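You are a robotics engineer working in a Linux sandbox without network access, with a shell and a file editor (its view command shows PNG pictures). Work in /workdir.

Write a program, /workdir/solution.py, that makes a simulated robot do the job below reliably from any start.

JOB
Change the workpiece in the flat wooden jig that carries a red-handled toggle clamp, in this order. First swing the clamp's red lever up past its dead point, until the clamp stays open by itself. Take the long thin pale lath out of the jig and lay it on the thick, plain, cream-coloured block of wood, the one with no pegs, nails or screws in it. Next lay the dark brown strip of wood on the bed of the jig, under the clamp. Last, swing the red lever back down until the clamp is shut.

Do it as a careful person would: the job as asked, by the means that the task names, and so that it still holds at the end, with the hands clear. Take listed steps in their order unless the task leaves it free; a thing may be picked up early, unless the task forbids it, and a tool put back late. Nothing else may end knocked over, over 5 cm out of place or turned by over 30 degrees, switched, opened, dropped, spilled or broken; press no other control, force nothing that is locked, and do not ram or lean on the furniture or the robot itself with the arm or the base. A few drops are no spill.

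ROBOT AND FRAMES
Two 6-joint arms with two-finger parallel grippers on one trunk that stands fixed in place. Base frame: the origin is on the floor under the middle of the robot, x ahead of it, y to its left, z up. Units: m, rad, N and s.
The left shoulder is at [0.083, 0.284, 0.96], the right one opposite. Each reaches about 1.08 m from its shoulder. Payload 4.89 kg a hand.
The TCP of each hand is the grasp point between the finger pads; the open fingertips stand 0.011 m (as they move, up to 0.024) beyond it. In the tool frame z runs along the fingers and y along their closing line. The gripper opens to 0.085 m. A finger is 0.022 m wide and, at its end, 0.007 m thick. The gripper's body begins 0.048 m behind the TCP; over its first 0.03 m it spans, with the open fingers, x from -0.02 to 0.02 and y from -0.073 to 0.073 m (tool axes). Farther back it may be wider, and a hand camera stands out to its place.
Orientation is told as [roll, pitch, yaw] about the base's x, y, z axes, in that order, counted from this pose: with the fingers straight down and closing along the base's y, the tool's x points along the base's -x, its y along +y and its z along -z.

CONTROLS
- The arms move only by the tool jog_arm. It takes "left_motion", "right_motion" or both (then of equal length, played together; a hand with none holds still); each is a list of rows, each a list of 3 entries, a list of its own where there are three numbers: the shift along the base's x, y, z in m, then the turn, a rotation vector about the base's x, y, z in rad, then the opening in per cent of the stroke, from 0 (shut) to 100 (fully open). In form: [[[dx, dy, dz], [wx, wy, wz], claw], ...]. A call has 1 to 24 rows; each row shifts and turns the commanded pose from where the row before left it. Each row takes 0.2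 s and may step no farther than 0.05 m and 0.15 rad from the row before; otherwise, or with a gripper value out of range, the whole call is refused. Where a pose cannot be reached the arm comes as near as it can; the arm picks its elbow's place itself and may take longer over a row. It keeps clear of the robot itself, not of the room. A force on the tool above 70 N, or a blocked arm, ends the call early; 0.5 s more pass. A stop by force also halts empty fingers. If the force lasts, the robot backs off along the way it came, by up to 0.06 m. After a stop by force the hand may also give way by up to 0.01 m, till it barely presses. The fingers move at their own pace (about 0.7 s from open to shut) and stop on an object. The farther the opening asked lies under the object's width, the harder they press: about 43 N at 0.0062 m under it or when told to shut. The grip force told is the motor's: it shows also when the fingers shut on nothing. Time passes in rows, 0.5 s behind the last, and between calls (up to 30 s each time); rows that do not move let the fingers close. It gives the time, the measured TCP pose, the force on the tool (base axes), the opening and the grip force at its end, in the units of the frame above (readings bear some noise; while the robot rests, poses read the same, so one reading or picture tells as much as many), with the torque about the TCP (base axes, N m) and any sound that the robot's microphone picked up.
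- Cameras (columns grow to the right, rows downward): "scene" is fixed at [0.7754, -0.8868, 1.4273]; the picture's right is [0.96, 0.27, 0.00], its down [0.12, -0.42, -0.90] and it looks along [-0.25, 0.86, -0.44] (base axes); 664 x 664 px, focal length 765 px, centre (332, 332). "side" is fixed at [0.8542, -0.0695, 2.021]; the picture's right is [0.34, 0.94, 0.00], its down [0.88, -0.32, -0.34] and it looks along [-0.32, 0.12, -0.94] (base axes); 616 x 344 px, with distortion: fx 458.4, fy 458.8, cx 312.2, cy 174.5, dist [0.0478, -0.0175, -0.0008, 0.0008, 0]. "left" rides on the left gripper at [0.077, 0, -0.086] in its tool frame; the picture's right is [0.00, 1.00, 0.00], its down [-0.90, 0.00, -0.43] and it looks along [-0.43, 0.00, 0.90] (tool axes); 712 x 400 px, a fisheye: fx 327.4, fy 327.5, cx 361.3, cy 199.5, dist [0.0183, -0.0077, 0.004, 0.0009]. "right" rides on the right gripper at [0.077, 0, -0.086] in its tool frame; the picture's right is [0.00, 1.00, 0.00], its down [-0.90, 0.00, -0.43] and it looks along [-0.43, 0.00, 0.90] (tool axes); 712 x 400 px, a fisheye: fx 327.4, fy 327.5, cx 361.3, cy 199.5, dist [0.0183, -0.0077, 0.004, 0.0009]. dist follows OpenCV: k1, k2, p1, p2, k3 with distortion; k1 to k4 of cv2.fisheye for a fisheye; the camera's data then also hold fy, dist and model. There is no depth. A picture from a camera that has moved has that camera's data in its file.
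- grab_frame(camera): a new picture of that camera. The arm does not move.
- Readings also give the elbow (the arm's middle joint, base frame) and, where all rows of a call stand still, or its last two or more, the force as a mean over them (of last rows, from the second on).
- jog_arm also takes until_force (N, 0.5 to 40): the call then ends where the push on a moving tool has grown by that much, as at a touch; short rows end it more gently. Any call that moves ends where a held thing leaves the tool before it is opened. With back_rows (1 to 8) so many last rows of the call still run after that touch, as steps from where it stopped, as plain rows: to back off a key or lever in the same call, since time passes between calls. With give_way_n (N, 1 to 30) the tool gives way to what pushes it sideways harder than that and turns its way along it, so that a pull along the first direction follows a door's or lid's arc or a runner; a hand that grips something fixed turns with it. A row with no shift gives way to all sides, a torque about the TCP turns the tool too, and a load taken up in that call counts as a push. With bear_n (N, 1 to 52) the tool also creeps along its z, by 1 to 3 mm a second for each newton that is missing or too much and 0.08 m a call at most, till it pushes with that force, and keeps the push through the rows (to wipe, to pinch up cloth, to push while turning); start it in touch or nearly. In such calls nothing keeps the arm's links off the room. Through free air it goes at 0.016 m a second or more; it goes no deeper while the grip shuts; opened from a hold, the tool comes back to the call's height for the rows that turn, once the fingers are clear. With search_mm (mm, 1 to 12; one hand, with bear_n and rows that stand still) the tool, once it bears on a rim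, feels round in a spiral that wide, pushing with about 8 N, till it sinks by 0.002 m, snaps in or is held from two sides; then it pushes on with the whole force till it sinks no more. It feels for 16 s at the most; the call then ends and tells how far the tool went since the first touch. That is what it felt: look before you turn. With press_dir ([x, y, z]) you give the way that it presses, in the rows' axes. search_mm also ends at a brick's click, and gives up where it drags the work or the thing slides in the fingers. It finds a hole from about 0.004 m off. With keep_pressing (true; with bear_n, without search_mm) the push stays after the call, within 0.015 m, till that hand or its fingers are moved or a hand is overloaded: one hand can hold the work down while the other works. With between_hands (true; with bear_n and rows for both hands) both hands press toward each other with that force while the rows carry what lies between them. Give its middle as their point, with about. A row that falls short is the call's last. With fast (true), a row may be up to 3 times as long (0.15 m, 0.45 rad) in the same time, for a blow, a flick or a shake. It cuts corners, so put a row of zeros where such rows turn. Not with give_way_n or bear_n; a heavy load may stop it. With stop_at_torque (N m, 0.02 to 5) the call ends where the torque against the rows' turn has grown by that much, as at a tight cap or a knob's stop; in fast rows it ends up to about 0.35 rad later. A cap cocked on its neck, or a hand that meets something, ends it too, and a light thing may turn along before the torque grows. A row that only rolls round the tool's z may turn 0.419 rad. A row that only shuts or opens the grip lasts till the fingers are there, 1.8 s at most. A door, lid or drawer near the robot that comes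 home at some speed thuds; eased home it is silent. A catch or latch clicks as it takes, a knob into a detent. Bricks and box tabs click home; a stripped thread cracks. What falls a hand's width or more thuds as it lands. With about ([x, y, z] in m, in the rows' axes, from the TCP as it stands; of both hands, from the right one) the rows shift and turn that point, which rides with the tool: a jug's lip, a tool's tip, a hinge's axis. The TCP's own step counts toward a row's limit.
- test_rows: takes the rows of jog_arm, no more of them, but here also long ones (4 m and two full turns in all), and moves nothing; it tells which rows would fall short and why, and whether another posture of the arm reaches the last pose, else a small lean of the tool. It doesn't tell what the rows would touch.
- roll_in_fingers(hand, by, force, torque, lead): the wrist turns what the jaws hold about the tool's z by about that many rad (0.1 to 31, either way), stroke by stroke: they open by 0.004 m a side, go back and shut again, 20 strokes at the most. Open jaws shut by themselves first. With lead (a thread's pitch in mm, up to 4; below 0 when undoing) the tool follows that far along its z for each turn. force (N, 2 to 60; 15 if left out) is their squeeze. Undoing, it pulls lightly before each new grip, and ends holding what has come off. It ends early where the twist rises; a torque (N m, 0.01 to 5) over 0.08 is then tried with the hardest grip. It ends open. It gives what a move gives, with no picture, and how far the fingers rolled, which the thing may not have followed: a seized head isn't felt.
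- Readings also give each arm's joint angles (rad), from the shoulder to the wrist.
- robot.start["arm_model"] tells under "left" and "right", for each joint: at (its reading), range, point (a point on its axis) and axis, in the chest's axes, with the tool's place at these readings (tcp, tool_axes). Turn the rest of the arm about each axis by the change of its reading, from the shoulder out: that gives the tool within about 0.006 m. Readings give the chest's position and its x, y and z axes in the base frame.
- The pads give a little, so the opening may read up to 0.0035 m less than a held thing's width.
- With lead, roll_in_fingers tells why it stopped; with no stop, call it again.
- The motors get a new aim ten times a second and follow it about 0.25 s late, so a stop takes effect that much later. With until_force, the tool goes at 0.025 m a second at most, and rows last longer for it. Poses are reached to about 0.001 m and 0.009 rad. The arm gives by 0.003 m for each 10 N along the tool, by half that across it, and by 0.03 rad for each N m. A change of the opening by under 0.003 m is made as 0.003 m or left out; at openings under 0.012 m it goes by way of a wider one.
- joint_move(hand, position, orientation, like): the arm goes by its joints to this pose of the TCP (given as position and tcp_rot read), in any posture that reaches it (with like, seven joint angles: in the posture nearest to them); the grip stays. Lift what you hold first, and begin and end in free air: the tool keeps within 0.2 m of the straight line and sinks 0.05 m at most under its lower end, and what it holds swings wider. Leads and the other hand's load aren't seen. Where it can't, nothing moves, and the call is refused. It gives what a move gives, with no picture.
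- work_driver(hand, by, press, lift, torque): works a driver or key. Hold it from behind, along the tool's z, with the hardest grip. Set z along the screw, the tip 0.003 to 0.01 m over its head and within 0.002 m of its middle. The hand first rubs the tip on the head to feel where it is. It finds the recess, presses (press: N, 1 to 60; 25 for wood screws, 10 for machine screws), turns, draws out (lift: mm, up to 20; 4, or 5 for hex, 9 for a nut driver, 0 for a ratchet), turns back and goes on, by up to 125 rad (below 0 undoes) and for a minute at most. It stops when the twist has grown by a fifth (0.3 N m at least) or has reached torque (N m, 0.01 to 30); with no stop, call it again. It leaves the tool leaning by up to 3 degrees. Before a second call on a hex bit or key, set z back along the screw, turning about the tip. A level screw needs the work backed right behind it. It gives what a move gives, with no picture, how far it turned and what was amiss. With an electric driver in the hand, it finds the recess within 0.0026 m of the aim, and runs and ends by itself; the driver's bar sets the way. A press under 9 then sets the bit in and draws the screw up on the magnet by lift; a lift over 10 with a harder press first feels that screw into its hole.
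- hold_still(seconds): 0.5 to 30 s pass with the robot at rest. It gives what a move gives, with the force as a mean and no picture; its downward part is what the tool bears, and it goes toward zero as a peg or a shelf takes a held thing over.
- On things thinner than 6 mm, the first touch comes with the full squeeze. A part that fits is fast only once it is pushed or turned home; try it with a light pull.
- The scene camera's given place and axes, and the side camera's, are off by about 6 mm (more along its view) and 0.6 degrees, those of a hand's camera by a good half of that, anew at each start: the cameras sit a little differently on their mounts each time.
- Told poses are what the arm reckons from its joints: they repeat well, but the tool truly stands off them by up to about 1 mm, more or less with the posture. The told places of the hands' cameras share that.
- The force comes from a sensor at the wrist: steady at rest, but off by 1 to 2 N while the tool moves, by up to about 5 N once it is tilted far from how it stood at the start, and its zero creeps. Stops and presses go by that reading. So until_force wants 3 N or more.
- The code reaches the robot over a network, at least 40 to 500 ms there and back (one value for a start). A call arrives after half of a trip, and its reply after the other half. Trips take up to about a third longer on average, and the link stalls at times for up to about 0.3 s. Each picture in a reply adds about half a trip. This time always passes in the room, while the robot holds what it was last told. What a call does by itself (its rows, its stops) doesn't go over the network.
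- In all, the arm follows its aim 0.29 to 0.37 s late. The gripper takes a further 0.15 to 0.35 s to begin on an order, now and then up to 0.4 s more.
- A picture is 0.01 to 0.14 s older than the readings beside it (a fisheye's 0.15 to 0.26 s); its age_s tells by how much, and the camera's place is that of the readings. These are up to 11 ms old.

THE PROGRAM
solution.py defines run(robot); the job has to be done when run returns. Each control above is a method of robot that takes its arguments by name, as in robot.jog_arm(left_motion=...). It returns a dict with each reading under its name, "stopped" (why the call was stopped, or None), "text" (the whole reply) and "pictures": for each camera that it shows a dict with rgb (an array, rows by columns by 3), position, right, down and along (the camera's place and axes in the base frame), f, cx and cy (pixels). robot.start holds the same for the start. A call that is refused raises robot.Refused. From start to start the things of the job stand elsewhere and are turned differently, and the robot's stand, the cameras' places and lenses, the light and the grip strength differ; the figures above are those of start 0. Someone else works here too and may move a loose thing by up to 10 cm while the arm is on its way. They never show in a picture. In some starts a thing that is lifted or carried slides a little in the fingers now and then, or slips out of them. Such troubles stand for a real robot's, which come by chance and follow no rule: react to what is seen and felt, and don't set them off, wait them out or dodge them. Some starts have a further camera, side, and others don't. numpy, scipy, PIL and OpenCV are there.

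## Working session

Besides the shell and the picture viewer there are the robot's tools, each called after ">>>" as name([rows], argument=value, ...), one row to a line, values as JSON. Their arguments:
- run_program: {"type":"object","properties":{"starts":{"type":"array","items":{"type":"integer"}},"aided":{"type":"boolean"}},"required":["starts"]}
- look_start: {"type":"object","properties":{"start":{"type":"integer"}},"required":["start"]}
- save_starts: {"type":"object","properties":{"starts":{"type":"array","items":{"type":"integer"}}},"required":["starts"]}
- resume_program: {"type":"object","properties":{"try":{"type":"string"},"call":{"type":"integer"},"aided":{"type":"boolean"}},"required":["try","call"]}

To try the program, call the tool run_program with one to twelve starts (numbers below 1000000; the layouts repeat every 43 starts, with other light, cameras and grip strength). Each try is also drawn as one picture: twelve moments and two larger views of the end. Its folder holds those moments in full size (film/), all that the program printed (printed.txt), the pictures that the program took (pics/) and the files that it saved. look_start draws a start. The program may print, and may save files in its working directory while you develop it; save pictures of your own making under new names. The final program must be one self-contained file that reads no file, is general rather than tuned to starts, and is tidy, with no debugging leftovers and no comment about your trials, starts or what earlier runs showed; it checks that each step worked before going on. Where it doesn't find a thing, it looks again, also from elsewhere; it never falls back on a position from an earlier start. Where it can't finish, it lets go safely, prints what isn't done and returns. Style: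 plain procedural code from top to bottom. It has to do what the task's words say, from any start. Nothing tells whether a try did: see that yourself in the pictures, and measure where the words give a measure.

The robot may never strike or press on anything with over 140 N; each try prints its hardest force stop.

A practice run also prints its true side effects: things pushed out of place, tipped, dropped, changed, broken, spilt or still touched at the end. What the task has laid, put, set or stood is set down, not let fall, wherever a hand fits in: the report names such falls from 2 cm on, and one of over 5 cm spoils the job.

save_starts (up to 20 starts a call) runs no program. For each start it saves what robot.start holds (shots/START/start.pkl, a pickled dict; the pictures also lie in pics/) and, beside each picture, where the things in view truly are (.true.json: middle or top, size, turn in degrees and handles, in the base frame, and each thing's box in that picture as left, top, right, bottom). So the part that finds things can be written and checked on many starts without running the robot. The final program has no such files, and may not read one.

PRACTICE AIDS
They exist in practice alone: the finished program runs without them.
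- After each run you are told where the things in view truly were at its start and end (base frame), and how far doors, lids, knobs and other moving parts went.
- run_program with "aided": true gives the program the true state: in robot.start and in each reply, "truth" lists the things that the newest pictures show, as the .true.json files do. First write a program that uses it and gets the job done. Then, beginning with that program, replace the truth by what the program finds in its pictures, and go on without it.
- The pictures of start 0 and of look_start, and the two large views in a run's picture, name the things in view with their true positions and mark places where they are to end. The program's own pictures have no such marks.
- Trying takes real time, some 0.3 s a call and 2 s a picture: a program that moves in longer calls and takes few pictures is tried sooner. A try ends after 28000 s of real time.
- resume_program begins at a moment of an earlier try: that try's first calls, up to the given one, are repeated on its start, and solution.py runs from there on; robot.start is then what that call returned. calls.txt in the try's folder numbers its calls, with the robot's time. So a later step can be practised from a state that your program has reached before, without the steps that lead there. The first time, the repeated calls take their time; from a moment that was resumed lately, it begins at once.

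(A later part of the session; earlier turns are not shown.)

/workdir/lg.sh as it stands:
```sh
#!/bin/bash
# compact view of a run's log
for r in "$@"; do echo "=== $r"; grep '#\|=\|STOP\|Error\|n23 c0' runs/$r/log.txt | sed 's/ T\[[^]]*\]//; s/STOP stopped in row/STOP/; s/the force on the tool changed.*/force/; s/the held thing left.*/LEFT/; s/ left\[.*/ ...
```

>>> run_program(starts=[32,33,34,35,36,37,38,39,40,41,42], aided=false)

```text
start 32: the program ran to its end; ended at 288 s after 131 calls; force stops 0; side effects: none; picture: runs/027_start32/film.png
truly, at the start (base frame, m): toggle clamp lever middle [0.714, 0.15, 0.97], turned to -0.0 degrees (shut 0.0, open 80.0); pine lath middle [0.74, 0.09, 0.908], turned -90.0 degrees; maple rail middle [0.573, -0.27, 0.897], turned -89.0 degrees; walnut offcut middle [0.735, 0.346, 0.891], turned 3.0 degrees; dowelling jig bed top [0.743, 0.07, 0.898], turned -90.0 degrees; right joint dowel middle [0.686, 0.47, 0.943], slid to 0.0 (shut 0.0, open 0.019)
truly, at the end (base frame, m): toggle clamp lever middle [0.714, 0.15, 0.97], turned to 0.0 degrees (shut 0.0, open 80.0); pine lath middle [0.572, -0.271, 0.925], turned -88.0 degrees; maple rail middle [0.573, -0.27, 0.897], turned -89.0 degrees; walnut offcut middle [0.744, 0.078, 0.909], turned 90.0 degrees; dowelling jig bed top [0.743, 0.07, 0.898], turned -90.0 degrees; right joint dowel middle [0.686, 0.47, 0.943], slid to 0.0 (shut 0.0, open 0.019); left joint dowel middle [0.691, 0.57, 0.943], slid to 0.0 (shut 0.0, open 0.019); pegged oak joint middle [0.688, 0.52, 0.907], turned -93.0 degrees
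truly, parts that move: toggle clamp lever turns from 0 (shut) to 80 (open) degrees: -0 at the start, -0 to 80 on the way, 0 at the end; right joint dowel slides from 0 (shut) to 19 (open) mm: 0 at the start, 0 to 0 on the way, 0 at the end; toggle clamp pad slides from 0 (shut) to 5 (open) mm: -0 at the start, -0 to -0 on the way, -0 at the end; toggle clamp arm turns from 0 (shut) to 49 (open) degrees: -0 at the start, -0 to 49.5 on the way, -0 at the end; left joint dowel slides from 0 (shut) to 19 (open) mm: 0 at the start, 0 to 0 on the way, 0 at the end; joinery bench middle drawer slides from 0 (shut) to 315 (open) mm: 0 at the start, 0 to 0 on the way, 0 at the end; branding iron switch turns from 0 (shut) to 50 (open) degrees: -0 at the start, -0 to -0 on the way, -0 at the end; middle cleat screw slides from 0 (shut) to 20 (open) mm: 20 at the start, 20 to 20 on the way, 20 at the end
Done: the lath lies on the block and the strip is clamped.

start 33: the program ran to its end; ended at 269 s after 107 calls; force stops 0; side effects: none; picture: runs/027_start33/film.png
truly, at the start (base frame, m): toggle clamp lever middle [0.664, 0.15, 0.97], turned to -0.0 degrees (shut 0.0, open 80.0); pine lath middle [0.69, 0.09, 0.908], turned -90.0 degrees; maple rail middle [0.523, -0.27, 0.897], turned -89.0 degrees; walnut offcut middle [0.645, 0.343, 0.891], turned -170.0 degrees; dowelling jig bed top [0.693, 0.07, 0.898], turned -90.0 degrees; toggle clamp pad middle [0.698, 0.15, 0.931], slid to -0.0 (shut 0.0, open 0.005); toggle clamp arm middle [0.737, 0.15, 0.956], turned to -0.0 degrees (shut 0.0, open 49.0)
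truly, at the end (base frame, m): toggle clamp lever middle [0.664, 0.15, 0.97], turned to -0.0 degrees (shut 0.0, open 80.0); pine lath middle [0.524, -0.271, 0.925], turned -88.0 degrees; maple rail middle [0.523, -0.27, 0.897], turned -89.0 degrees; walnut offcut middle [0.695, 0.076, 0.909], turned -90.0 degrees; dowelling jig bed top [0.693, 0.07, 0.898], turned -90.0 degrees; right joint dowel middle [0.636, 0.47, 0.943], slid to 0.0 (shut 0.0, open 0.019); left joint dowel middle [0.641, 0.57, 0.943], slid to 0.0 (shut 0.0, open 0.019); pegged oak joint middle [0.638, 0.52, 0.907], turned -93.0 degrees; branding iron middle [0.726, -0.575, 0.925], turned 0.0 degrees
truly, parts that move: toggle clamp lever turns from 0 (shut) to 80 (open) degrees: -0 at the start, -0 to 80 on the way, -0 at the end; toggle clamp pad slides from 0 (shut) to 5 (open) mm: -0 at the start, -0 to -0 on the way, -0 at the end; toggle clamp arm turns from 0 (shut) to 49 (open) degrees: -0 at the start, -0 to 49.5 on the way, -0 at the end; right joint dowel slides from 0 (shut) to 19 (open) mm: 0 at the start, 0 to 0 on the way, 0 at the end; left joint dowel slides from 0 (shut) to 19 (open) mm: 0 at the start, 0 to 0 on the way, 0 at the end; joinery bench middle drawer slides from 0 (shut) to 315 (open) mm: 0 at the start, 0 to 0 on the way, 0 at the end; right cleat screw slides from 0 (shut) to 20 (open) mm: -0 at the start, -0 to -0 on the way, -0 at the end; branding iron switch turns from 0 (shut) to 50 (open) degrees: -0 at the start, -0 to -0 on the way, -0 at the end
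Done: the lath lies on the block and the strip is clamped.

start 34: the program ran to its end; ended at 283 s after 129 calls; force stops 0; side effects: none; picture: runs/027_start34/film.png
truly, at the start (base frame, m): toggle clamp lever middle [0.764, 0.15, 0.97], turned to -0.0 degrees (shut 0.0, open 80.0); pine lath middle [0.79, 0.09, 0.908], turned -90.0 degrees; maple rail middle [0.657, -0.092, 0.897], turned 89.0 degrees; walnut offcut middle [0.606, 0.329, 0.891], turned -96.0 degrees; dowelling jig bed top [0.793, 0.07, 0.898], turned -90.0 degrees
truly, at the end (base frame, m): toggle clamp lever middle [0.764, 0.15, 0.97], turned to -0.0 degrees (shut 0.0, open 80.0); pine lath middle [0.659, -0.092, 0.925], turned -91.0 degrees; maple rail middle [0.657, -0.092, 0.897], turned 89.0 degrees; walnut offcut middle [0.794, 0.078, 0.909], turned -90.0 degrees; dowelling jig bed top [0.793, 0.07, 0.898], turned -90.0 degrees
truly, parts that move: toggle clamp lever turns from 0 (shut) to 80 (open) degrees: -0 at the start, -0 to 80 on the way, -0 at the end; right joint dowel slides from 0 (shut) to 19 (open) mm: 0 at the start, 0 to 0 on the way, 0 at the end; toggle clamp pad slides from 0 (shut) to 5 (open) mm: -0 at the start, -0 to -0 on the way, -0 at the end; toggle clamp arm turns from 0 (shut) to 49 (open) degrees: -0 at the start, -0 to 49.5 on the way, -0 at the end; left joint dowel slides from 0 (shut) to 19 (open) mm: 0 at the start, 0 to 0 on the way, 0 at the end; joinery bench middle drawer slides from 0 (shut) to 315 (open) mm: 0 at the start, 0 to 0 on the way, 0 at the end; branding iron switch turns from 0 (shut) to 50 (open) degrees: -0 at the start, -0 to -0 on the way, -0 at the end; middle cleat screw slides from 0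 (shut) to 20 (open) mm: 20 at the start, 20 to 20 on the way, 20 at the end
Done: the lath lies on the block and the strip is clamped.

start 35: the program ran to its end; ended at 249 s after 105 calls; force stops 0; side effects: none; picture: runs/027_start35/film.png
truly, at the start (base frame, m): toggle clamp lever middle [0.664, 0.15, 0.97], turned to -0.0 degrees (shut 0.0, open 80.0); pine lath middle [0.69, 0.09, 0.908], turned -90.0 degrees; maple rail middle [0.523, -0.27, 0.897], turned -89.0 degrees; walnut offcut middle [0.541, 0.273, 0.891], turned -72.0 degrees; dowelling jig bed top [0.693, 0.07, 0.898], turned -90.0 degrees; right joint dowel middle [0.636, 0.47, 0.943], slid to 0.0 (shut 0.0, open 0.019); toggle clamp pad middle [0.698, 0.15, 0.931], slid to -0.0 (shut 0.0, open 0.005); toggle clamp arm middle [0.737, 0.15, 0.956], turned to -0.0 degrees (shut 0.0, open 49.0); pegged oak joint middle [0.638, 0.52, 0.907], turned -93.0 degrees; left joint dowel middle [0.641, 0.57, 0.943], slid to 0.0 (shut 0.0, open 0.019)
truly, at the end (base frame, m): toggle clamp lever middle [0.664, 0.15, 0.97], turned to -0.0 degrees (shut 0.0, open 80.0); pine lath middle [0.522, -0.27, 0.925], turned -89.0 degrees; maple rail middle [0.523, -0.27, 0.897], turned -89.0 degrees; walnut offcut middle [0.693, 0.077, 0.909], turned -90.0 degrees; dowelling jig bed top [0.693, 0.07, 0.898], turned -90.0 degrees; right joint dowel middle [0.636, 0.47, 0.943], slid to 0.0 (shut 0.0, open 0.019); left joint dowel middle [0.641, 0.57, 0.943], slid to 0.0 (shut 0.0, open 0.019); pegged oak joint middle [0.638, 0.52, 0.907], turned -93.0 degrees
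truly, parts that move: toggle clamp lever turns from 0 (shut) to 80 (open) degrees: -0 at the start, -0 to 80 on the way, -0 at the end; right joint dowel slides from 0 (shut) to 19 (open) mm: 0 at the start, 0 to 0 on the way, 0 at the end; toggle clamp pad slides from 0 (shut) to 5 (open) mm: -0 at the start, -0 to -0 on the way, -0 at the end; toggle clamp arm turns from 0 (shut) to 49 (open) degrees: -0 at the start, -0 to 49.5 on the way, -0 at the end; left joint dowel slides from 0 (shut) to 19 (open) mm: 0 at the start, 0 to 0 on the way, 0 at the end; joinery bench middle drawer slides from 0 (shut) to 315 (open) mm: 0 at the start, 0 to 0 on the way, 0 at the end; right cleat screw slides from 0 (shut) to 20 (open) mm: -0 at the start, -0 to -0 on the way, -0 at the end; branding iron switch turns from 0 (shut) to 50 (open) degrees: -0 at the start, -0 to -0 on the way, -0 at the end
Done: the lath lies on the block and the strip is clamped.

start 36: the program ran to its end; ended at 331 s after 142 calls; force stops 0; side effects: none; picture: runs/027_start36/film.png
truly, at the start (base frame, m): toggle clamp lever middle [0.664, 0.1, 0.97], turned to -0.0 degrees (shut 0.0, open 80.0); pine lath middle [0.69, 0.04, 0.908], turned -90.0 degrees; maple rail middle [0.546, -0.244, 0.897], turned -84.0 degrees; walnut offcut middle [0.558, 0.093, 0.891], turned -102.0 degrees; dowelling jig bed top [0.693, 0.02, 0.898], turned -90.0 degrees; toggle clamp pad middle [0.698, 0.1, 0.931], slid to -0.0 (shut 0.0, open 0.005); toggle clamp arm middle [0.736, 0.1, 0.956], turned to -0.0 degrees (shut 0.0, open 49.0); right joint dowel middle [0.635, 0.42, 0.943], slid to 0.0 (shut 0.0, open 0.019)
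truly, at the end (base frame, m): toggle clamp lever middle [0.664, 0.1, 0.97], turned to -0.0 degrees (shut 0.0, open 80.0); pine lath middle [0.545, -0.245, 0.925], turned -84.0 degrees; maple rail middle [0.546, -0.244, 0.897], turned -84.0 degrees; walnut offcut middle [0.694, 0.028, 0.909], turned -90.0 degrees; dowelling jig bed top [0.693, 0.02, 0.898], turned -90.0 degrees; right joint dowel middle [0.635, 0.42, 0.943], slid to 0.0 (shut 0.0, open 0.019); left joint dowel middle [0.641, 0.52, 0.943], slid to 0.0 (shut 0.0, open 0.019); pegged oak joint middle [0.638, 0.47, 0.907], turned -93.0 degrees
truly, parts that move: toggle clamp lever turns from 0 (shut) to 80 (open) degrees: -0 at the start, -0 to 80 on the way, -0 at the end; toggle clamp pad slides from 0 (shut) to 5 (open) mm: -0 at the start, -0 to -0 on the way, -0 at the end; toggle clamp arm turns from 0 (shut) to 49 (open) degrees: -0 at the start, -0 to 49.5 on the way, -0 at the end; right joint dowel slides from 0 (shut) to 19 (open) mm: 0 at the start, 0 to 0 on the way, 0 at the end; left joint dowel slides from 0 (shut) to 19 (open) mm: 0 at the start, 0 to 0 on the way, 0 at the end; joinery bench middle drawer slides from 0 (shut) to 315 (open) mm: 0 at the start, 0 to 0 on the way, 0 at the end; middle cleat screw slides from 0 (shut) to 20 (open) mm: 20 at the start, 20 to 20 on the way, 20 at the end; right cleat screw slides from 0 (shut) to 20 (open) mm: -0 at the start, -0 to -0 on the way, -0 at the end
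Not done: making sure of the lath and the strip; one of them does not stay in its place.

start 37: the program ran to its end; ended at 280 s after 107 calls; force stops 0; side effects: none; picture: runs/027_start37/film.png
truly, at the start (base frame, m): toggle clamp lever middle [0.664, 0.15, 0.97], turned to -0.0 degrees (shut 0.0, open 80.0); pine lath middle [0.69, 0.09, 0.908], turned -90.0 degrees; maple rail middle [0.523, -0.27, 0.897], turned -89.0 degrees; walnut offcut middle [0.72, 0.314, 0.891], turned 4.0 degrees; dowelling jig bed top [0.693, 0.07, 0.898], turned -90.0 degrees; right joint dowel middle [0.636, 0.47, 0.943], slid to 0.0 (shut 0.0, open 0.019); toggle clamp pad middle [0.698, 0.15, 0.931], slid to -0.0 (shut 0.0, open 0.005); toggle clamp arm middle [0.737, 0.15, 0.956], turned to -0.0 degrees (shut 0.0, open 49.0); pegged oak joint middle [0.638, 0.52, 0.907], turned -93.0 degrees; left joint dowel middle [0.641, 0.57, 0.943], slid to 0.0 (shut 0.0, open 0.019)
truly, at the end (base frame, m): toggle clamp lever middle [0.664, 0.15, 0.97], turned to -0.0 degrees (shut 0.0, open 80.0); pine lath middle [0.522, -0.27, 0.925], turned -88.0 degrees; maple rail middle [0.523, -0.27, 0.897], turned -89.0 degrees; walnut offcut middle [0.693, 0.08, 0.909], turned 90.0 degrees; dowelling jig bed top [0.693, 0.07, 0.898], turned -90.0 degrees; right joint dowel middle [0.636, 0.47, 0.943], slid to 0.0 (shut 0.0, open 0.019); left joint dowel middle [0.641, 0.57, 0.943], slid to 0.0 (shut 0.0, open 0.019); pegged oak joint middle [0.638, 0.52, 0.907], turned -93.0 degrees
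truly, parts that move: toggle clamp lever turns from 0 (shut) to 80 (open) degrees: -0 at the start, -0 to 80 on the way, -0 at the end; right joint dowel slides from 0 (shut) to 19 (open) mm: 0 at the start, 0 to 0 on the way, 0 at the end; toggle clamp pad slides from 0 (shut) to 5 (open) mm: -0 at the start, -0 to -0 on the way, -0 at the end; toggle clamp arm turns from 0 (shut) to 49 (open) degrees: -0 at the start, -0 to 49.5 on the way, -0 at the end; left joint dowel slides from 0 (shut) to 19 (open) mm: 0 at the start, 0 to 0 on the way, 0 at the end; joinery bench middle drawer slides from 0 (shut) to 315 (open) mm: 0 at the start, 0 to 0 on the way, 0 at the end; right cleat screw slides from 0 (shut) to 20 (open) mm: -0 at the start, -0 to -0 on the way, -0 at the end; branding iron switch turns from 0 (shut) to 50 (open) degrees: -0 at the start, -0 to -0 on the way, -0 at the end
Done: the lath lies on the block and the strip is clamped.

start 38: the program ran to its end; ended at 251 s after 106 calls; force stops 0; side effects: none; picture: runs/027_start38/film.png
truly, at the start (base frame, m): toggle clamp lever middle [0.664, 0.1, 0.97], turned to -0.0 degrees (shut 0.0, open 80.0); pine lath middle [0.69, 0.04, 0.908], turned -90.0 degrees; maple rail middle [0.52, -0.2, 0.897], turned -94.0 degrees; walnut offcut middle [0.519, 0.405, 0.891], turned -85.0 degrees; dowelling jig bed top [0.693, 0.02, 0.898], turned -90.0 degrees
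truly, at the end (base frame, m): toggle clamp lever middle [0.664, 0.1, 0.97], turned to -0.0 degrees (shut 0.0, open 80.0); pine lath middle [0.519, -0.202, 0.925], turned -94.0 degrees; maple rail middle [0.52, -0.2, 0.897], turned -94.0 degrees; walnut offcut middle [0.694, 0.028, 0.909], turned -90.0 degrees; dowelling jig bed top [0.693, 0.02, 0.898], turned -90.0 degrees; right joint dowel middle [0.635, 0.42, 0.943], slid to 0.0 (shut 0.0, open 0.019); left joint dowel middle [0.641, 0.52, 0.943], slid to 0.0 (shut 0.0, open 0.019); pegged oak joint middle [0.638, 0.47, 0.907], turned -93.0 degrees
truly, parts that move: toggle clamp lever turns from 0 (shut) to 80 (open) degrees: -0 at the start, -0 to 80 on the way, -0 at the end; right joint dowel slides from 0 (shut) to 19 (open) mm: 0 at the start, 0 to 0 on the way, 0 at the end; left joint dowel slides from 0 (shut) to 19 (open) mm: 0 at the start, 0 to 0 on the way, 0 at the end; toggle clamp pad slides from 0 (shut) to 5 (open) mm: -0 at the start, -0 to -0 on the way, -0 at the end; toggle clamp arm turns from 0 (shut) to 49 (open) degrees: -0 at the start, -0 to 49.5 on the way, -0 at the end; right cleat screw slides from 0 (shut) to 20 (open) mm: -0 at the start, -0 to -0 on the way, -0 at the end; joinery bench middle drawer slides from 0 (shut) to 315 (open) mm: 0 at the start, 0 to 0 on the way, 0 at the end; branding iron switch turns from 0 (shut) to 50 (open) degrees: -0 at the start, -0 to -0 on the way, -0 at the end
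Done: the lath lies on the block and the strip is clamped.

start 39: the program ran to its end; ended at 251 s after 105 calls; force stops 0; side effects: none; picture: runs/027_start39/film.png
truly, at the start (base frame, m): toggle clamp lever middle [0.714, 0.2, 0.97], turned to -0.0 degrees (shut 0.0, open 80.0); pine lath middle [0.74, 0.14, 0.908], turned -90.0 degrees; maple rail middle [0.573, -0.22, 0.897], turned -89.0 degrees; walnut offcut middle [0.596, 0.187, 0.891], turned -100.0 degrees; dowelling jig bed top [0.743, 0.12, 0.898], turned -90.0 degrees
truly, at the end (base frame, m): toggle clamp lever middle [0.714, 0.2, 0.97], turned to -0.0 degrees (shut 0.0, open 80.0); pine lath middle [0.572, -0.221, 0.925], turned -88.0 degrees; maple rail middle [0.573, -0.22, 0.897], turned -89.0 degrees; walnut offcut middle [0.745, 0.128, 0.909], turned -90.0 degrees; dowelling jig bed top [0.743, 0.12, 0.898], turned -90.0 degrees; right joint dowel middle [0.686, 0.52, 0.943], slid to 0.0 (shut 0.0, open 0.019); left joint dowel middle [0.691, 0.62, 0.943], slid to 0.0 (shut 0.0, open 0.019)
truly, parts that move: toggle clamp lever turns from 0 (shut) to 80 (open) degrees: -0 at the start, -0 to 80 on the way, -0 at the end; toggle clamp pad slides from 0 (shut) to 5 (open) mm: -0 at the start, -0 to -0 on the way, -0 at the end; toggle clamp arm turns from 0 (shut) to 49 (open) degrees: -0 at the start, -0 to 49.5 on the way, -0 at the end; right joint dowel slides from 0 (shut) to 19 (open) mm: 0 at the start, 0 to 0 on the way, 0 at the end; left joint dowel slides from 0 (shut) to 19 (open) mm: 0 at the start, 0 to 0 on the way, 0 at the end; joinery bench middle drawer slides from 0 (shut) to 315 (open) mm: 0 at the start, 0 to 0 on the way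, 0 at the end; branding iron switch turns from 0 (shut) to 50 (open) degrees: -0 at the start, -0 to -0 on the way, -0 at the end; sixth orange spring clamp arm turns from 0 (shut) to 30 (open) degrees: -0 at the start, -0 to -0 on the way, -0 at the end
Done: the lath lies on the block and the strip is clamped.

start 40: the program ran to its end; ended at 249 s after 105 calls; force stops 0; side effects: none; picture: runs/027_start40/film.png
truly, at the start (base frame, m): toggle clamp lever middle [0.664, 0.15, 0.97], turned to -0.0 degrees (shut 0.0, open 80.0); pine lath middle [0.69, 0.09, 0.908], turned -90.0 degrees; maple rail middle [0.523, -0.27, 0.897], turned -89.0 degrees; walnut offcut middle [0.524, 0.284, 0.891], turned 77.0 degrees; dowelling jig bed top [0.693, 0.07, 0.898], turned -90.0 degrees
truly, at the end (base frame, m): toggle clamp lever middle [0.664, 0.15, 0.97], turned to -0.0 degrees (shut 0.0, open 80.0); pine lath middle [0.523, -0.27, 0.925], turned -89.0 degrees; maple rail middle [0.523, -0.27, 0.897], turned -89.0 degrees; walnut offcut middle [0.694, 0.077, 0.909], turned 90.0 degrees; dowelling jig bed top [0.693, 0.07, 0.898], turned -90.0 degrees; right joint dowel middle [0.636, 0.47, 0.943], slid to 0.0 (shut 0.0, open 0.019); left joint dowel middle [0.641, 0.57, 0.943], slid to 0.0 (shut 0.0, open 0.019); pegged oak joint middle [0.638, 0.52, 0.907], turned -93.0 degrees; branding iron middle [0.726, -0.575, 0.925], turned 0.0 degrees
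truly, parts that move: toggle clamp lever turns from 0 (shut) to 80 (open) degrees: -0 at the start, -0 to 80 on the way, -0 at the end; right joint dowel slides from 0 (shut) to 19 (open) mm: 0 at the start, 0 to 0 on the way, 0 at the end; toggle clamp pad slides from 0 (shut) to 5 (open) mm: -0 at the start, -0 to -0 on the way, -0 at the end; toggle clamp arm turns from 0 (shut) to 49 (open) degrees: -0 at the start, -0 to 49.5 on the way, -0 at the end; left joint dowel slides from 0 (shut) to 19 (open) mm: 0 at the start, 0 to 0 on the way, 0 at the end; joinery bench middle drawer slides from 0 (shut) to 315 (open) mm: 0 at the start, 0 to 0 on the way, 0 at the end; right cleat screw slides from 0 (shut) to 20 (open) mm: -0 at the start, -0 to -0 on the way, -0 at the end; branding iron switch turns from 0 (shut) to 50 (open) degrees: -0 at the start, -0 to -0 on the way, -0 at the end
Done: the lath lies on the block and the strip is clamped.

start 41: the program ran to its end; ended at 241 s after 105 calls; force stops 0; side effects: none; picture: runs/027_start41/film.png
truly, at the start (base frame, m): toggle clamp lever middle [0.664, 0.2, 0.97], turned to -0.0 degrees (shut 0.0, open 80.0); pine lath middle [0.69, 0.14, 0.908], turned -90.0 degrees; maple rail middle [0.521, -0.2, 0.897], turned 90.0 degrees; walnut offcut middle [0.563, 0.197, 0.891], turned 99.0 degrees; dowelling jig bed top [0.693, 0.12, 0.898], turned -90.0 degrees; right joint dowel middle [0.635, 0.52, 0.943], slid to 0.0 (shut 0.0, open 0.019); toggle clamp pad middle [0.698, 0.2, 0.931], slid to -0.0 (shut 0.0, open 0.005); toggle clamp arm middle [0.737, 0.2, 0.956], turned to -0.0 degrees (shut 0.0, open 49.0)
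truly, at the end (base frame, m): toggle clamp lever middle [0.664, 0.2, 0.97], turned to -0.0 degrees (shut 0.0, open 80.0); pine lath middle [0.518, -0.199, 0.925], turned -90.0 degrees; maple rail middle [0.521, -0.2, 0.897], turned 90.0 degrees; walnut offcut middle [0.693, 0.143, 0.909], turned 90.0 degrees; dowelling jig bed top [0.693, 0.12, 0.898], turned -90.0 degrees; right joint dowel middle [0.635, 0.52, 0.943], slid to 0.0 (shut 0.0, open 0.019); left joint dowel middle [0.641, 0.62, 0.943], slid to 0.0 (shut 0.0, open 0.019); pegged oak joint middle [0.638, 0.57, 0.907], turned -93.0 degrees; branding iron middle [0.727, -0.525, 0.925], turned 0.0 degrees
truly, parts that move: toggle clamp lever turns from 0 (shut) to 80 (open) degrees: -0 at the start, -0 to 80 on the way, -0 at the end; right joint dowel slides from 0 (shut) to 19 (open) mm: 0 at the start, 0 to 0 on the way, 0 at the end; toggle clamp pad slides from 0 (shut) to 5 (open) mm: -0 at the start, -0 to -0 on the way, -0 at the end; toggle clamp arm turns from 0 (shut) to 49 (open) degrees: -0 at the start, -0 to 49.5 on the way, -0 at the end; left joint dowel slides from 0 (shut) to 19 (open) mm: 0 at the start, 0 to 0 on the way, 0 at the end; joinery bench middle drawer slides from 0 (shut) to 315 (open) mm: 0 at the start, 0 to 0 on the way, 0 at the end; branding iron switch turns from 0 (shut) to 50 (open) degrees: -0 at the start, -0 to -0 on the way, -0 at the end; middle cleat screw slides from 0 (shut) to 20 (open) mm: 20 at the start, 20 to 20 on the way, 20 at the end
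Done: the lath lies on the block and the strip is clamped.

start 42: the program ran to its end; ended at 288 s after 107 calls; force stops 0; side effects: none; picture: runs/027_start42/film.png
truly, at the start (base frame, m): toggle clamp lever middle [0.714, 0.1, 0.97], turned to -0.0 degrees (shut 0.0, open 80.0); pine lath middle [0.74, 0.04, 0.908], turned -90.0 degrees; maple rail middle [0.573, -0.32, 0.897], turned -89.0 degrees; walnut offcut middle [0.72, 0.285, 0.891], turned 171.0 degrees; dowelling jig bed top [0.743, 0.02, 0.898], turned -90.0 degrees
truly, at the end (base frame, m): toggle clamp lever middle [0.714, 0.1, 0.97], turned to -0.0 degrees (shut 0.0, open 80.0); pine lath middle [0.574, -0.321, 0.925], turned -89.0 degrees; maple rail middle [0.573, -0.32, 0.897], turned -89.0 degrees; walnut offcut middle [0.745, 0.027, 0.909], turned -90.0 degrees; dowelling jig bed top [0.743, 0.02, 0.898], turned -90.0 degrees; right joint dowel middle [0.686, 0.42, 0.943], slid to 0.0 (shut 0.0, open 0.019); left joint dowel middle [0.691, 0.52, 0.943], slid to 0.0 (shut 0.0, open 0.019); pegged oak joint middle [0.688, 0.47, 0.907], turned -93.0 degrees
truly, parts that move: toggle clamp lever turns from 0 (shut) to 80 (open) degrees: -0 at the start, -0 to 80 on the way, -0 at the end; right joint dowel slides from 0 (shut) to 19 (open) mm: 0 at the start, 0 to 0 on the way, 0 at the end; left joint dowel slides from 0 (shut) to 19 (open) mm: 0 at the start, 0 to 0 on the way, 0 at the end; toggle clamp pad slides from 0 (shut) to 5 (open) mm: -0 at the start, -0 to -0 on the way, -0 at the end; toggle clamp arm turns from 0 (shut) to 49 (open) degrees: -0 at the start, -0 to 49.5 on the way, -0 at the end; joinery bench middle drawer slides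 from 0 (shut) to 315 (open) mm: 0 at the start, 0 to 0 on the way, 0 at the end; right cleat screw slides from 0 (shut) to 20 (open) mm: -0 at the start, -0 to -0 on the way, -0 at the end; branding iron switch turns from 0 (shut) to 50 (open) degrees: -0 at the start, -0 to -0 on the way, -0 at the end
Done: the lath lies on the block and the strip is clamped.
```

View /workdir/runs/027_start36/film.png

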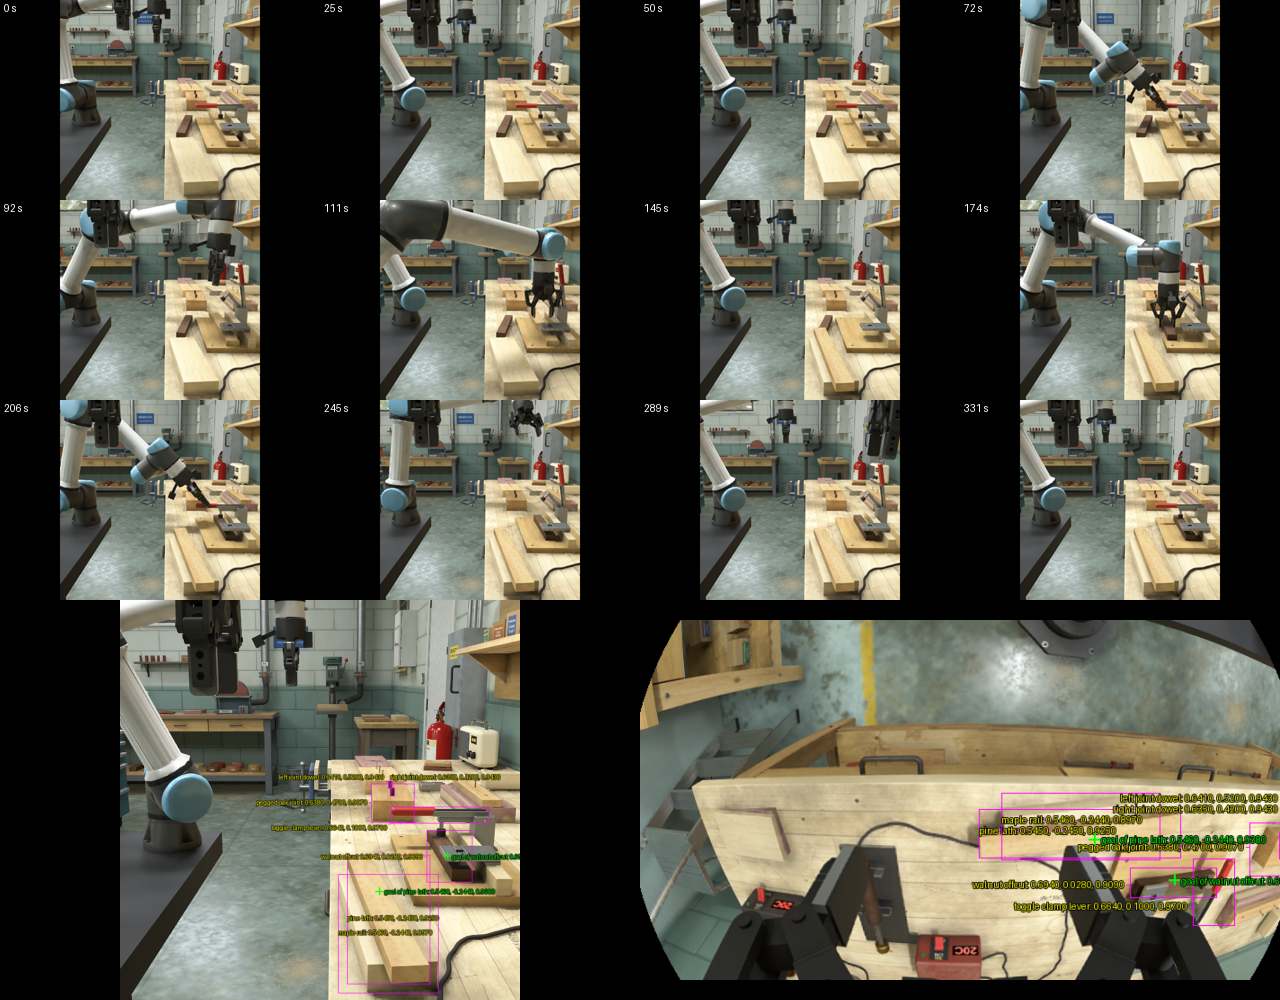

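```bash
cd /workdir && cp solution.py final_v1.py && for s in 32 34 36; do echo "== $s"; grep -v 'jog_arm$\|grab_frame$\|test_rows$' runs/027_start$s/calls.txt | cut -c1-160; done; ls runs/027_start36/pics | grep png | tr '\n' ' '; cat t6.py; cat part1.py part2.py devtail.py > solution.py
```

```text
== 32
== 34
== 36
000_left.png 000_right.png 000_scene.png 000_side.png 003_left.png 006_left.png 008_left.png 011_left.png 013_left.png 017_right.png 019_right.png 022_right.png 024_right.png 027_right.png 031_left.png 034_left.png 047_left.png 049_left.png 052_left.png 056_right.png 059_right.png 064_right.png 070_right.png 079_right.png 081_right.png 085_left.png 087_left.png 092_left.png 107_left.png 109_left.png 120_left.png 123_left.png 125_left.png 136_left.png 139_right.png 141_right.png 144_right.png 146_right.png 149_left.png 151_left.png 155_right.png 158_right.png 169_left.png 172_left.png 174_left.png from lib_dev import *
import sys
P=pics(sys.argv[1])
sel=[int(a) for a in sys.argv[2].split(',')]
print([ (i,p['name']) for i,p in enumerate(P)])
sheet([P[i]['rgb'] for i in sel],2)
```

>>> run_program(starts=[36,32,34], aided=true)

```text
start 36: the program ran to its end; ended at 249 s after 109 calls; force stops 0; side effects: none; picture: runs/028_start36/film.png
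truly, at the start (base frame, m): toggle clamp lever middle [0.664, 0.1, 0.97], turned to -0.0 degrees (shut 0.0, open 80.0); pine lath middle [0.69, 0.04, 0.908], turned -90.0 degrees; maple rail middle [0.546, -0.244, 0.897], turned -84.0 degrees; walnut offcut middle [0.558, 0.093, 0.891], turned -102.0 degrees; dowelling jig bed top [0.693, 0.02, 0.898], turned -90.0 degrees; toggle clamp pad middle [0.698, 0.1, 0.931], slid to -0.0 (shut 0.0, open 0.005); toggle clamp arm middle [0.736, 0.1, 0.956], turned to -0.0 degrees (shut 0.0, open 49.0); right joint dowel middle [0.635, 0.42, 0.943], slid to 0.0 (shut 0.0, open 0.019)
truly, at the end (base frame, m): toggle clamp lever middle [0.664, 0.1, 0.97], turned to -0.0 degrees (shut 0.0, open 80.0); pine lath middle [0.545, -0.244, 0.925], turned -84.0 degrees; maple rail middle [0.546, -0.244, 0.897], turned -84.0 degrees; walnut offcut middle [0.694, 0.028, 0.909], turned -90.0 degrees; dowelling jig bed top [0.693, 0.02, 0.898], turned -90.0 degrees; right joint dowel middle [0.635, 0.42, 0.943], slid to 0.0 (shut 0.0, open 0.019); left joint dowel middle [0.641, 0.52, 0.943], slid to 0.0 (shut 0.0, open 0.019); pegged oak joint middle [0.638, 0.47, 0.907], turned -93.0 degrees
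truly, parts that move: toggle clamp lever turns from 0 (shut) to 80 (open) degrees: -0 at the start, -0 to 80 on the way, -0 at the end; toggle clamp pad slides from 0 (shut) to 5 (open) mm: -0 at the start, -0 to -0 on the way, -0 at the end; toggle clamp arm turns from 0 (shut) to 49 (open) degrees: -0 at the start, -0 to 49.5 on the way, -0 at the end; right joint dowel slides from 0 (shut) to 19 (open) mm: 0 at the start, 0 to 0 on the way, 0 at the end; left joint dowel slides from 0 (shut) to 19 (open) mm: 0 at the start, 0 to 0 on the way, 0 at the end; joinery bench middle drawer slides from 0 (shut) to 315 (open) mm: 0 at the start, 0 to 0 on the way, 0 at the end; right cleat screw slides from 0 (shut) to 20 (open) mm: -0 at the start, -0 to -0 on the way, -0 at the end; branding iron switch turns from 0 (shut) to 50 (open) degrees: -0 at the start, -0 to -0 on the way, -0 at the end
Done: the lath lies on the block and the strip is clamped.

start 32: the program ran to its end; ended at 270 s after 126 calls; force stops 0; side effects: none; picture: runs/028_start32/film.png
truly, at the start (base frame, m): toggle clamp lever middle [0.714, 0.15, 0.97], turned to -0.0 degrees (shut 0.0, open 80.0); pine lath middle [0.74, 0.09, 0.908], turned -90.0 degrees; maple rail middle [0.573, -0.27, 0.897], turned -89.0 degrees; walnut offcut middle [0.735, 0.346, 0.891], turned 3.0 degrees; dowelling jig bed top [0.743, 0.07, 0.898], turned -90.0 degrees; right joint dowel middle [0.686, 0.47, 0.943], slid to 0.0 (shut 0.0, open 0.019)
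truly, at the end (base frame, m): toggle clamp lever middle [0.714, 0.15, 0.97], turned to -0.0 degrees (shut 0.0, open 80.0); pine lath middle [0.572, -0.272, 0.925], turned -89.0 degrees; maple rail middle [0.573, -0.27, 0.897], turned -89.0 degrees; walnut offcut middle [0.744, 0.077, 0.909], turned 90.0 degrees; dowelling jig bed top [0.743, 0.07, 0.898], turned -90.0 degrees; right joint dowel middle [0.686, 0.47, 0.943], slid to 0.0 (shut 0.0, open 0.019); left joint dowel middle [0.691, 0.57, 0.943], slid to 0.0 (shut 0.0, open 0.019); pegged oak joint middle [0.688, 0.52, 0.907], turned -93.0 degrees
truly, parts that move: toggle clamp lever turns from 0 (shut) to 80 (open) degrees: -0 at the start, -0 to 80 on the way, -0 at the end; right joint dowel slides from 0 (shut) to 19 (open) mm: 0 at the start, 0 to 0 on the way, 0 at the end; toggle clamp pad slides from 0 (shut) to 5 (open) mm: -0 at the start, -0 to -0 on the way, -0 at the end; toggle clamp arm turns from 0 (shut) to 49 (open) degrees: -0 at the start, -0 to 49.5 on the way, -0 at the end; left joint dowel slides from 0 (shut) to 19 (open) mm: 0 at the start, 0 to 0 on the way, 0 at the end; joinery bench middle drawer slides from 0 (shut) to 315 (open) mm: 0 at the start, 0 to 0 on the way, 0 at the end; right cleat screw slides from 0 (shut) to 20 (open) mm: -0 at the start, -0 to -0 on the way, -0 at the end; branding iron switch turns from 0 (shut) to 50 (open) degrees: -0 at the start, -0 to -0 on the way, -0 at the end
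Done: the lath lies on the block and the strip is clamped.

start 34: the program ran to its end; ended at 282 s after 129 calls; force stops 0; side effects: none; picture: runs/028_start34/film.png
truly, at the start (base frame, m): toggle clamp lever middle [0.764, 0.15, 0.97], turned to -0.0 degrees (shut 0.0, open 80.0); pine lath middle [0.79, 0.09, 0.908], turned -90.0 degrees; maple rail middle [0.657, -0.092, 0.897], turned 89.0 degrees; walnut offcut middle [0.606, 0.329, 0.891], turned -96.0 degrees; dowelling jig bed top [0.793, 0.07, 0.898], turned -90.0 degrees
truly, at the end (base frame, m): toggle clamp lever middle [0.764, 0.15, 0.97], turned to -0.0 degrees (shut 0.0, open 80.0); pine lath middle [0.659, -0.094, 0.925], turned -92.0 degrees; maple rail middle [0.657, -0.092, 0.897], turned 89.0 degrees; walnut offcut middle [0.795, 0.079, 0.909], turned -90.0 degrees; dowelling jig bed top [0.793, 0.07, 0.898], turned -90.0 degrees
truly, parts that move: toggle clamp lever turns from 0 (shut) to 80 (open) degrees: -0 at the start, -0 to 80 on the way, -0 at the end; right joint dowel slides from 0 (shut) to 19 (open) mm: 0 at the start, 0 to 0 on the way, 0 at the end; toggle clamp pad slides from 0 (shut) to 5 (open) mm: -0 at the start, -0 to -0 on the way, -0 at the end; toggle clamp arm turns from 0 (shut) to 49 (open) degrees: -0 at the start, -0 to 49.5 on the way, -0 at the end; left joint dowel slides from 0 (shut) to 19 (open) mm: 0 at the start, 0 to 0 on the way, 0 at the end; joinery bench middle drawer slides from 0 (shut) to 315 (open) mm: 0 at the start, 0 to 0 on the way, 0 at the end; branding iron switch turns from 0 (shut) to 50 (open) degrees: -0 at the start, -0 to -0 on the way, -0 at the end; middle cleat screw slides from 0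 (shut) to 20 (open) mm: 20 at the start, 20 to 20 on the way, 20 at the end
Done: the lath lies on the block and the strip is clamped.
```

```bash
cd /workdir && cp final_v1.py solution.py; ./lg.sh 028_start36 028_start32 028_start34 | grep -v 'rough\|= lever' | cut -c1-110
```

```text
=== 028_start36
  = pine lath ([0.69, 0.04, 0.908], -90.0, 0)
  = maple rail ([0.546, -0.244, 0.897], -84.0, 0)
  = walnut offcut ([0.558, 0.093, 0.891], -102.0, 0)
  # jig [0.7767 0.1008 0.8797 0.0020] 0.622 0.880 0.880
  # found [0.5439 -0.2446 0.9147 1.6756] 0.436 [0.5572 0.0924 0.9017 1.3681] 0.498
32 77.2 l n23 c0  p[0.7421, 0.1002, 1.1013] F[-19.6, -0.1, -27.5] o0.0220 g31  
  # lever 79.000
  # locate lath [0.6895 0.0396 0.9177 1.5667] 0.322
  # locate block [0.5444 -0.2446 0.9147 1.6756] 0.406
  # grip right 0 -0.007
  # moved? lath 0.631
  = pine lath ([0.619, -0.105, 0.94], -90.0, 0)
  # moved? block 0.705
56 129.6 r n24 c0 u4 p[0.5448, -0.2513, 0.9398] F[0.3, -0.1, 1.1] o0.0400 g31 STOP 12 : force
  = pine lath ([0.545, -0.244, 0.925], -84.0, 0)
  # locate lath [0.5420 -0.2453 0.9347 1.6833] 0.421
  # locate strip [0.5570 0.0931 0.9017 1.3756] 0.485
  # grip left 0 0
  # moved? strip 0.581
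77 174.5 l n20 c0 u4 p[0.6344, 0.0286, 0.9242] F[-0.4, 0.2, -0.1] o0.0320 g31 STOP 9 : force
  # short 0.001
79 179.6 l n16 c0 u4 p[0.6939, 0.0279, 0.9242] F[0.0, -0.6, -0.1] o0.0320 g31 STOP 5 : force
  = walnut offcut ([0.694, 0.028, 0.909], -90.0, 0)
  # locate strip [0.6932 0.0280 0.9197 1.5640] 0.326
91 206.1 l n23 c0  p[0.63, 0.1001, 0.9911] F[11.5, -5.7, 5.2] o0.0220 g31  
  # lever -1.000
  # locate strip [0.6932 0.0280 0.9197 1.5765] 0.255
  # locate strip [0.6926 0.0280 0.9197 1.5790] 0.332
  # locate lath [0.5433 -0.2455 0.9347 1.6834] 0.419
=== 028_start32
  = pine lath ([0.74, 0.09, 0.908], -90.0, 0)
  = maple rail ([0.573, -0.27, 0.897], -89.0, 0)
  = walnut offcut ([0.735, 0.346, 0.891], 3.0, 0)
  # jig [0.8278 0.1509 0.8799 -0.0020] 0.590 0.880 0.880
  # found [0.5718 -0.2707 0.9149 1.5961] 0.526 [0.7346 0.3457 0.9019 0.0627] 0.669
32 73.8 l n23 c0  p[0.795, 0.1508, 1.1051] F[-14.0, -0.5, -23.9] o0.0219 g29  
  # lever 79.000
  # locate lath [0.7396 0.0905 0.9179 1.5721] 0.371
  # locate block [0.5712 -0.2715 0.9149 1.5961] 0.466
  # grip right 0 -0.007
  # moved? lath 0.558
  = pine lath ([0.67, -0.132, 0.935], -90.0, 1)
  # moved? block 0.814
56 123.7 r n24 c0 u4 p[0.572, -0.279, 0.9455] F[1.0, -0.1, -0.5] o0.0399 g28 STOP 9 : force
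  = pine lath ([0.572, -0.272, 0.925], -89.0, 0)
  # locate lath [0.5693 -0.2736 0.9349 1.5834] 0.387
  # locate strip [0.7337 0.3472 0.9019 0.0627] 0.671
  # grip left 0 0
  # moved? strip 0.736
78 171.3 l n12 c0  p[0.6268, 0.0791, 0.9355] F[-0.9, -0.5, 0.7] o0.0000 g20 STOP 5 : LEFT
  = walnut offcut ([0.618, 0.082, 0.891], 90.0, 0)
  # on edge? strip [0.6140 0.0839 0.8999 1.5841 0.0175] 0.435 0.608
  # locate strip [0.6170 0.0836 0.9019 1.5690] 0.608
  # grip left 0 0
  # moved? strip 0.658
98 208.8 l n20 c0 u4 p[0.6849, 0.0793, 0.9225] F[-0.5, -0.2, 0.7] o0.0315 g29 STOP 10 : force
  # short -0.001
100 213.7 l n15 c0 u4 p[0.7451, 0.0791, 0.9223] F[-0.7, 0.0, 0.4] o0.0315 g29 STOP 5 : force
  = walnut offcut ([0.744, 0.077, 0.909], 90.0, 0)
  # locate strip [0.7449 0.0776 0.9199 1.5790] 0.367
112 238.9 l n23 c0  p[0.6803, 0.1509, 0.9912] F[9.2, -2.7, 4.0] o0.0219 g29  
  # lever -1.000
  # locate strip [0.7428 0.0776 0.9199 1.5790] 0.323
  # locate lath [0.5700 -0.2732 0.9349 1.5917] 0.400
=== 028_start34
  = pine lath ([0.79, 0.09, 0.908], -90.0, 0)
  = maple rail ([0.657, -0.092, 0.897], 89.0, 0)
  = walnut offcut ([0.606, 0.329, 0.891], -96.0, 0)
  # jig [0.8790 0.1504 0.8799 0.0000] 0.588 0.880 0.880
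  # found [0.6592 -0.0920 0.9149 1.5512] 0.481 [0.6076 0.3288 0.9019 1.4686] 0.666
32 74.4 l n23 c0  p[0.8471, 0.1496, 1.1084] F[-13.1, -1.6, -10.4] o0.0219 g21  
  # lever 79.500
  # locate lath [0.7910 0.0900 0.9179 1.5633] 0.400
  # locate block [0.6591 -0.0915 0.9149 1.5491] 0.503
  # grip right 0 -0.008
  # moved? lath 0.670
  = pine lath ([0.72, 0.048, 0.939], -90.0, 0)
  # moved? block 0.309
56 124.7 r n24 c0 u4 p[0.7364, 0.0707, 0.9241] F[-0.3, -1.5, 0.3] o0.0399 g20 STOP 21 : force
  = pine lath ([0.736, 0.078, 0.908], -90.0, 0)
  # locate lath [0.7364 0.0787 0.9179 1.5851] 0.496
  # locate block [0.6588 -0.0919 0.9149 1.5470] 0.505
  # grip right 0 0.000
  # moved? lath 0.699
79 172.8 r n24 c0 u4 p[0.6601, -0.0926, 0.9402] F[0.6, -0.4, -0.3] o0.0399 g20 STOP 12 : force
  = pine lath ([0.659, -0.094, 0.925], -92.0, 0)
  # locate lath [0.6605 -0.0939 0.9349 1.5367] 0.359
  # locate strip [0.6071 0.3287 0.9019 1.4736] 0.618
  # grip left 0 0
  # moved? strip 0.680
101 218.3 l n20 c0 u4 p[0.7374, 0.0789, 0.9241] F[-0.3, 0.1, 1.0] o0.0316 g21 STOP 10 : force
  # short 0.001
103 223.4 l n15 c0 u4 p[0.7951, 0.0788, 0.9238] F[-0.2, -0.4, 0.9] o0.0316 g20 STOP 5 : force
  = walnut offcut ([0.795, 0.079, 0.909], -90.0, 0)
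  # locate strip [0.7957 0.0791 0.9199 1.5715] 0.364
115 249.7 l n23 c0  p[0.7322, 0.1498, 0.9947] F[13.1, -5.1, 10.7] o0.0219 g20  
  # lever 0.000
  # locate strip [0.7969 0.0782 0.9199 1.5915] 0.347
  # locate lath [0.6608 -0.0939 0.9349 1.5367] 0.361
```

```bash
cd /workdir && cmp solution.py final_v1.py && echo same; cat lib_dev.py | head -40; cat runs/027_start36/pics/123_left.json | head -c 700; echo; cat runs/027_start36/printed.txt
```

```text
same
import json,glob,pickle,numpy as np
def truth(s):
    T={}
    for f in glob.glob(f'/workdir/shots/{s}/pics/*.true.json'):
        for t in json.load(open(f))['things']:
            T.setdefault(t['name'],t)
    return T
def start(s): return pickle.load(open(f'/workdir/shots/{s}/start.pkl','rb'))

import cv2
def project(cam,P):
    P=np.atleast_2d(np.asarray(P,float))-np.asarray(cam['position'])
    x=P@np.asarray(cam['right']); y=P@np.asarray(cam['down']); z=P@np.asarray(cam['along'])
    fy=cam.get('fy',cam['f'])
    if cam.get('model')=='fisheye':
        r=np.hypot(x,y); th=np.arctan2(r,z); k=cam['dist']
        td=th*(1+k[0]*th**2+k[1]*th**4+k[2]*th**6+k[3]*th**8)
        s=td/np.maximum(r,1e-9); a,b=x*s,y*s
    else:
        a,b=x/z,y/z
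        if 'dist' in cam:
            k1,k2,p1,p2,k3=cam['dist']; r2=a*a+b*b; g=1+k1*r2+k2*r2**2+k3*r2**3
            a,b=a*g+2*p1*a*b+p2*(r2+2*a*a), b*g+p1*(r2+2*b*b)+2*p2*a*b
    return np.stack([cam['cx']+cam['f']*a,cam['cy']+fy*b],1)

from PIL import Image
import os
def pics(run,cam=None,first=False):
    out=[]
    for f in sorted(glob.glob(f'/workdir/runs/{run}/pics/*.png')):
        b=os.path.basename(f)[:-4]
        if cam and not b.endswith(cam): continue
        if b.startswith('000') and not first: continue
        c=json.load(open(f[:-4]+'.json'))
        c={k:(np.array(v) if isinstance(v,list) else v) for k,v in c.items()}
        c['rgb']=np.array(Image.open(f).convert('RGB')); c['name']=b
        out.append(c)
    return out
def sheet(ims,cols,path='/workdir/pics/m.png',scale=1):
    ims=[Image.fromarray(np.clip(i,0,255).astype(np.uint8)).convert('RGB') if not isinstance(i,Image.Image) else i for i in ims]
{"position": [0.5437, 0.0969, 1.1661], "right": [-0.0062, 0.9999, 0.0079], "down": [0.8026, 0.0003, 0.5965], "along": [0.5965, 0.01, -0.8026], "f": 327.4, "cx": 361.3, "cy": 199.5, "fy": 327.5, "dist": [0.0183, -0.0077, 0.004, 0.0009], "model": "fisheye", "age_s": 0.187}
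Not done: making sure of the lath and the strip; one of them does not stay in its place.
```

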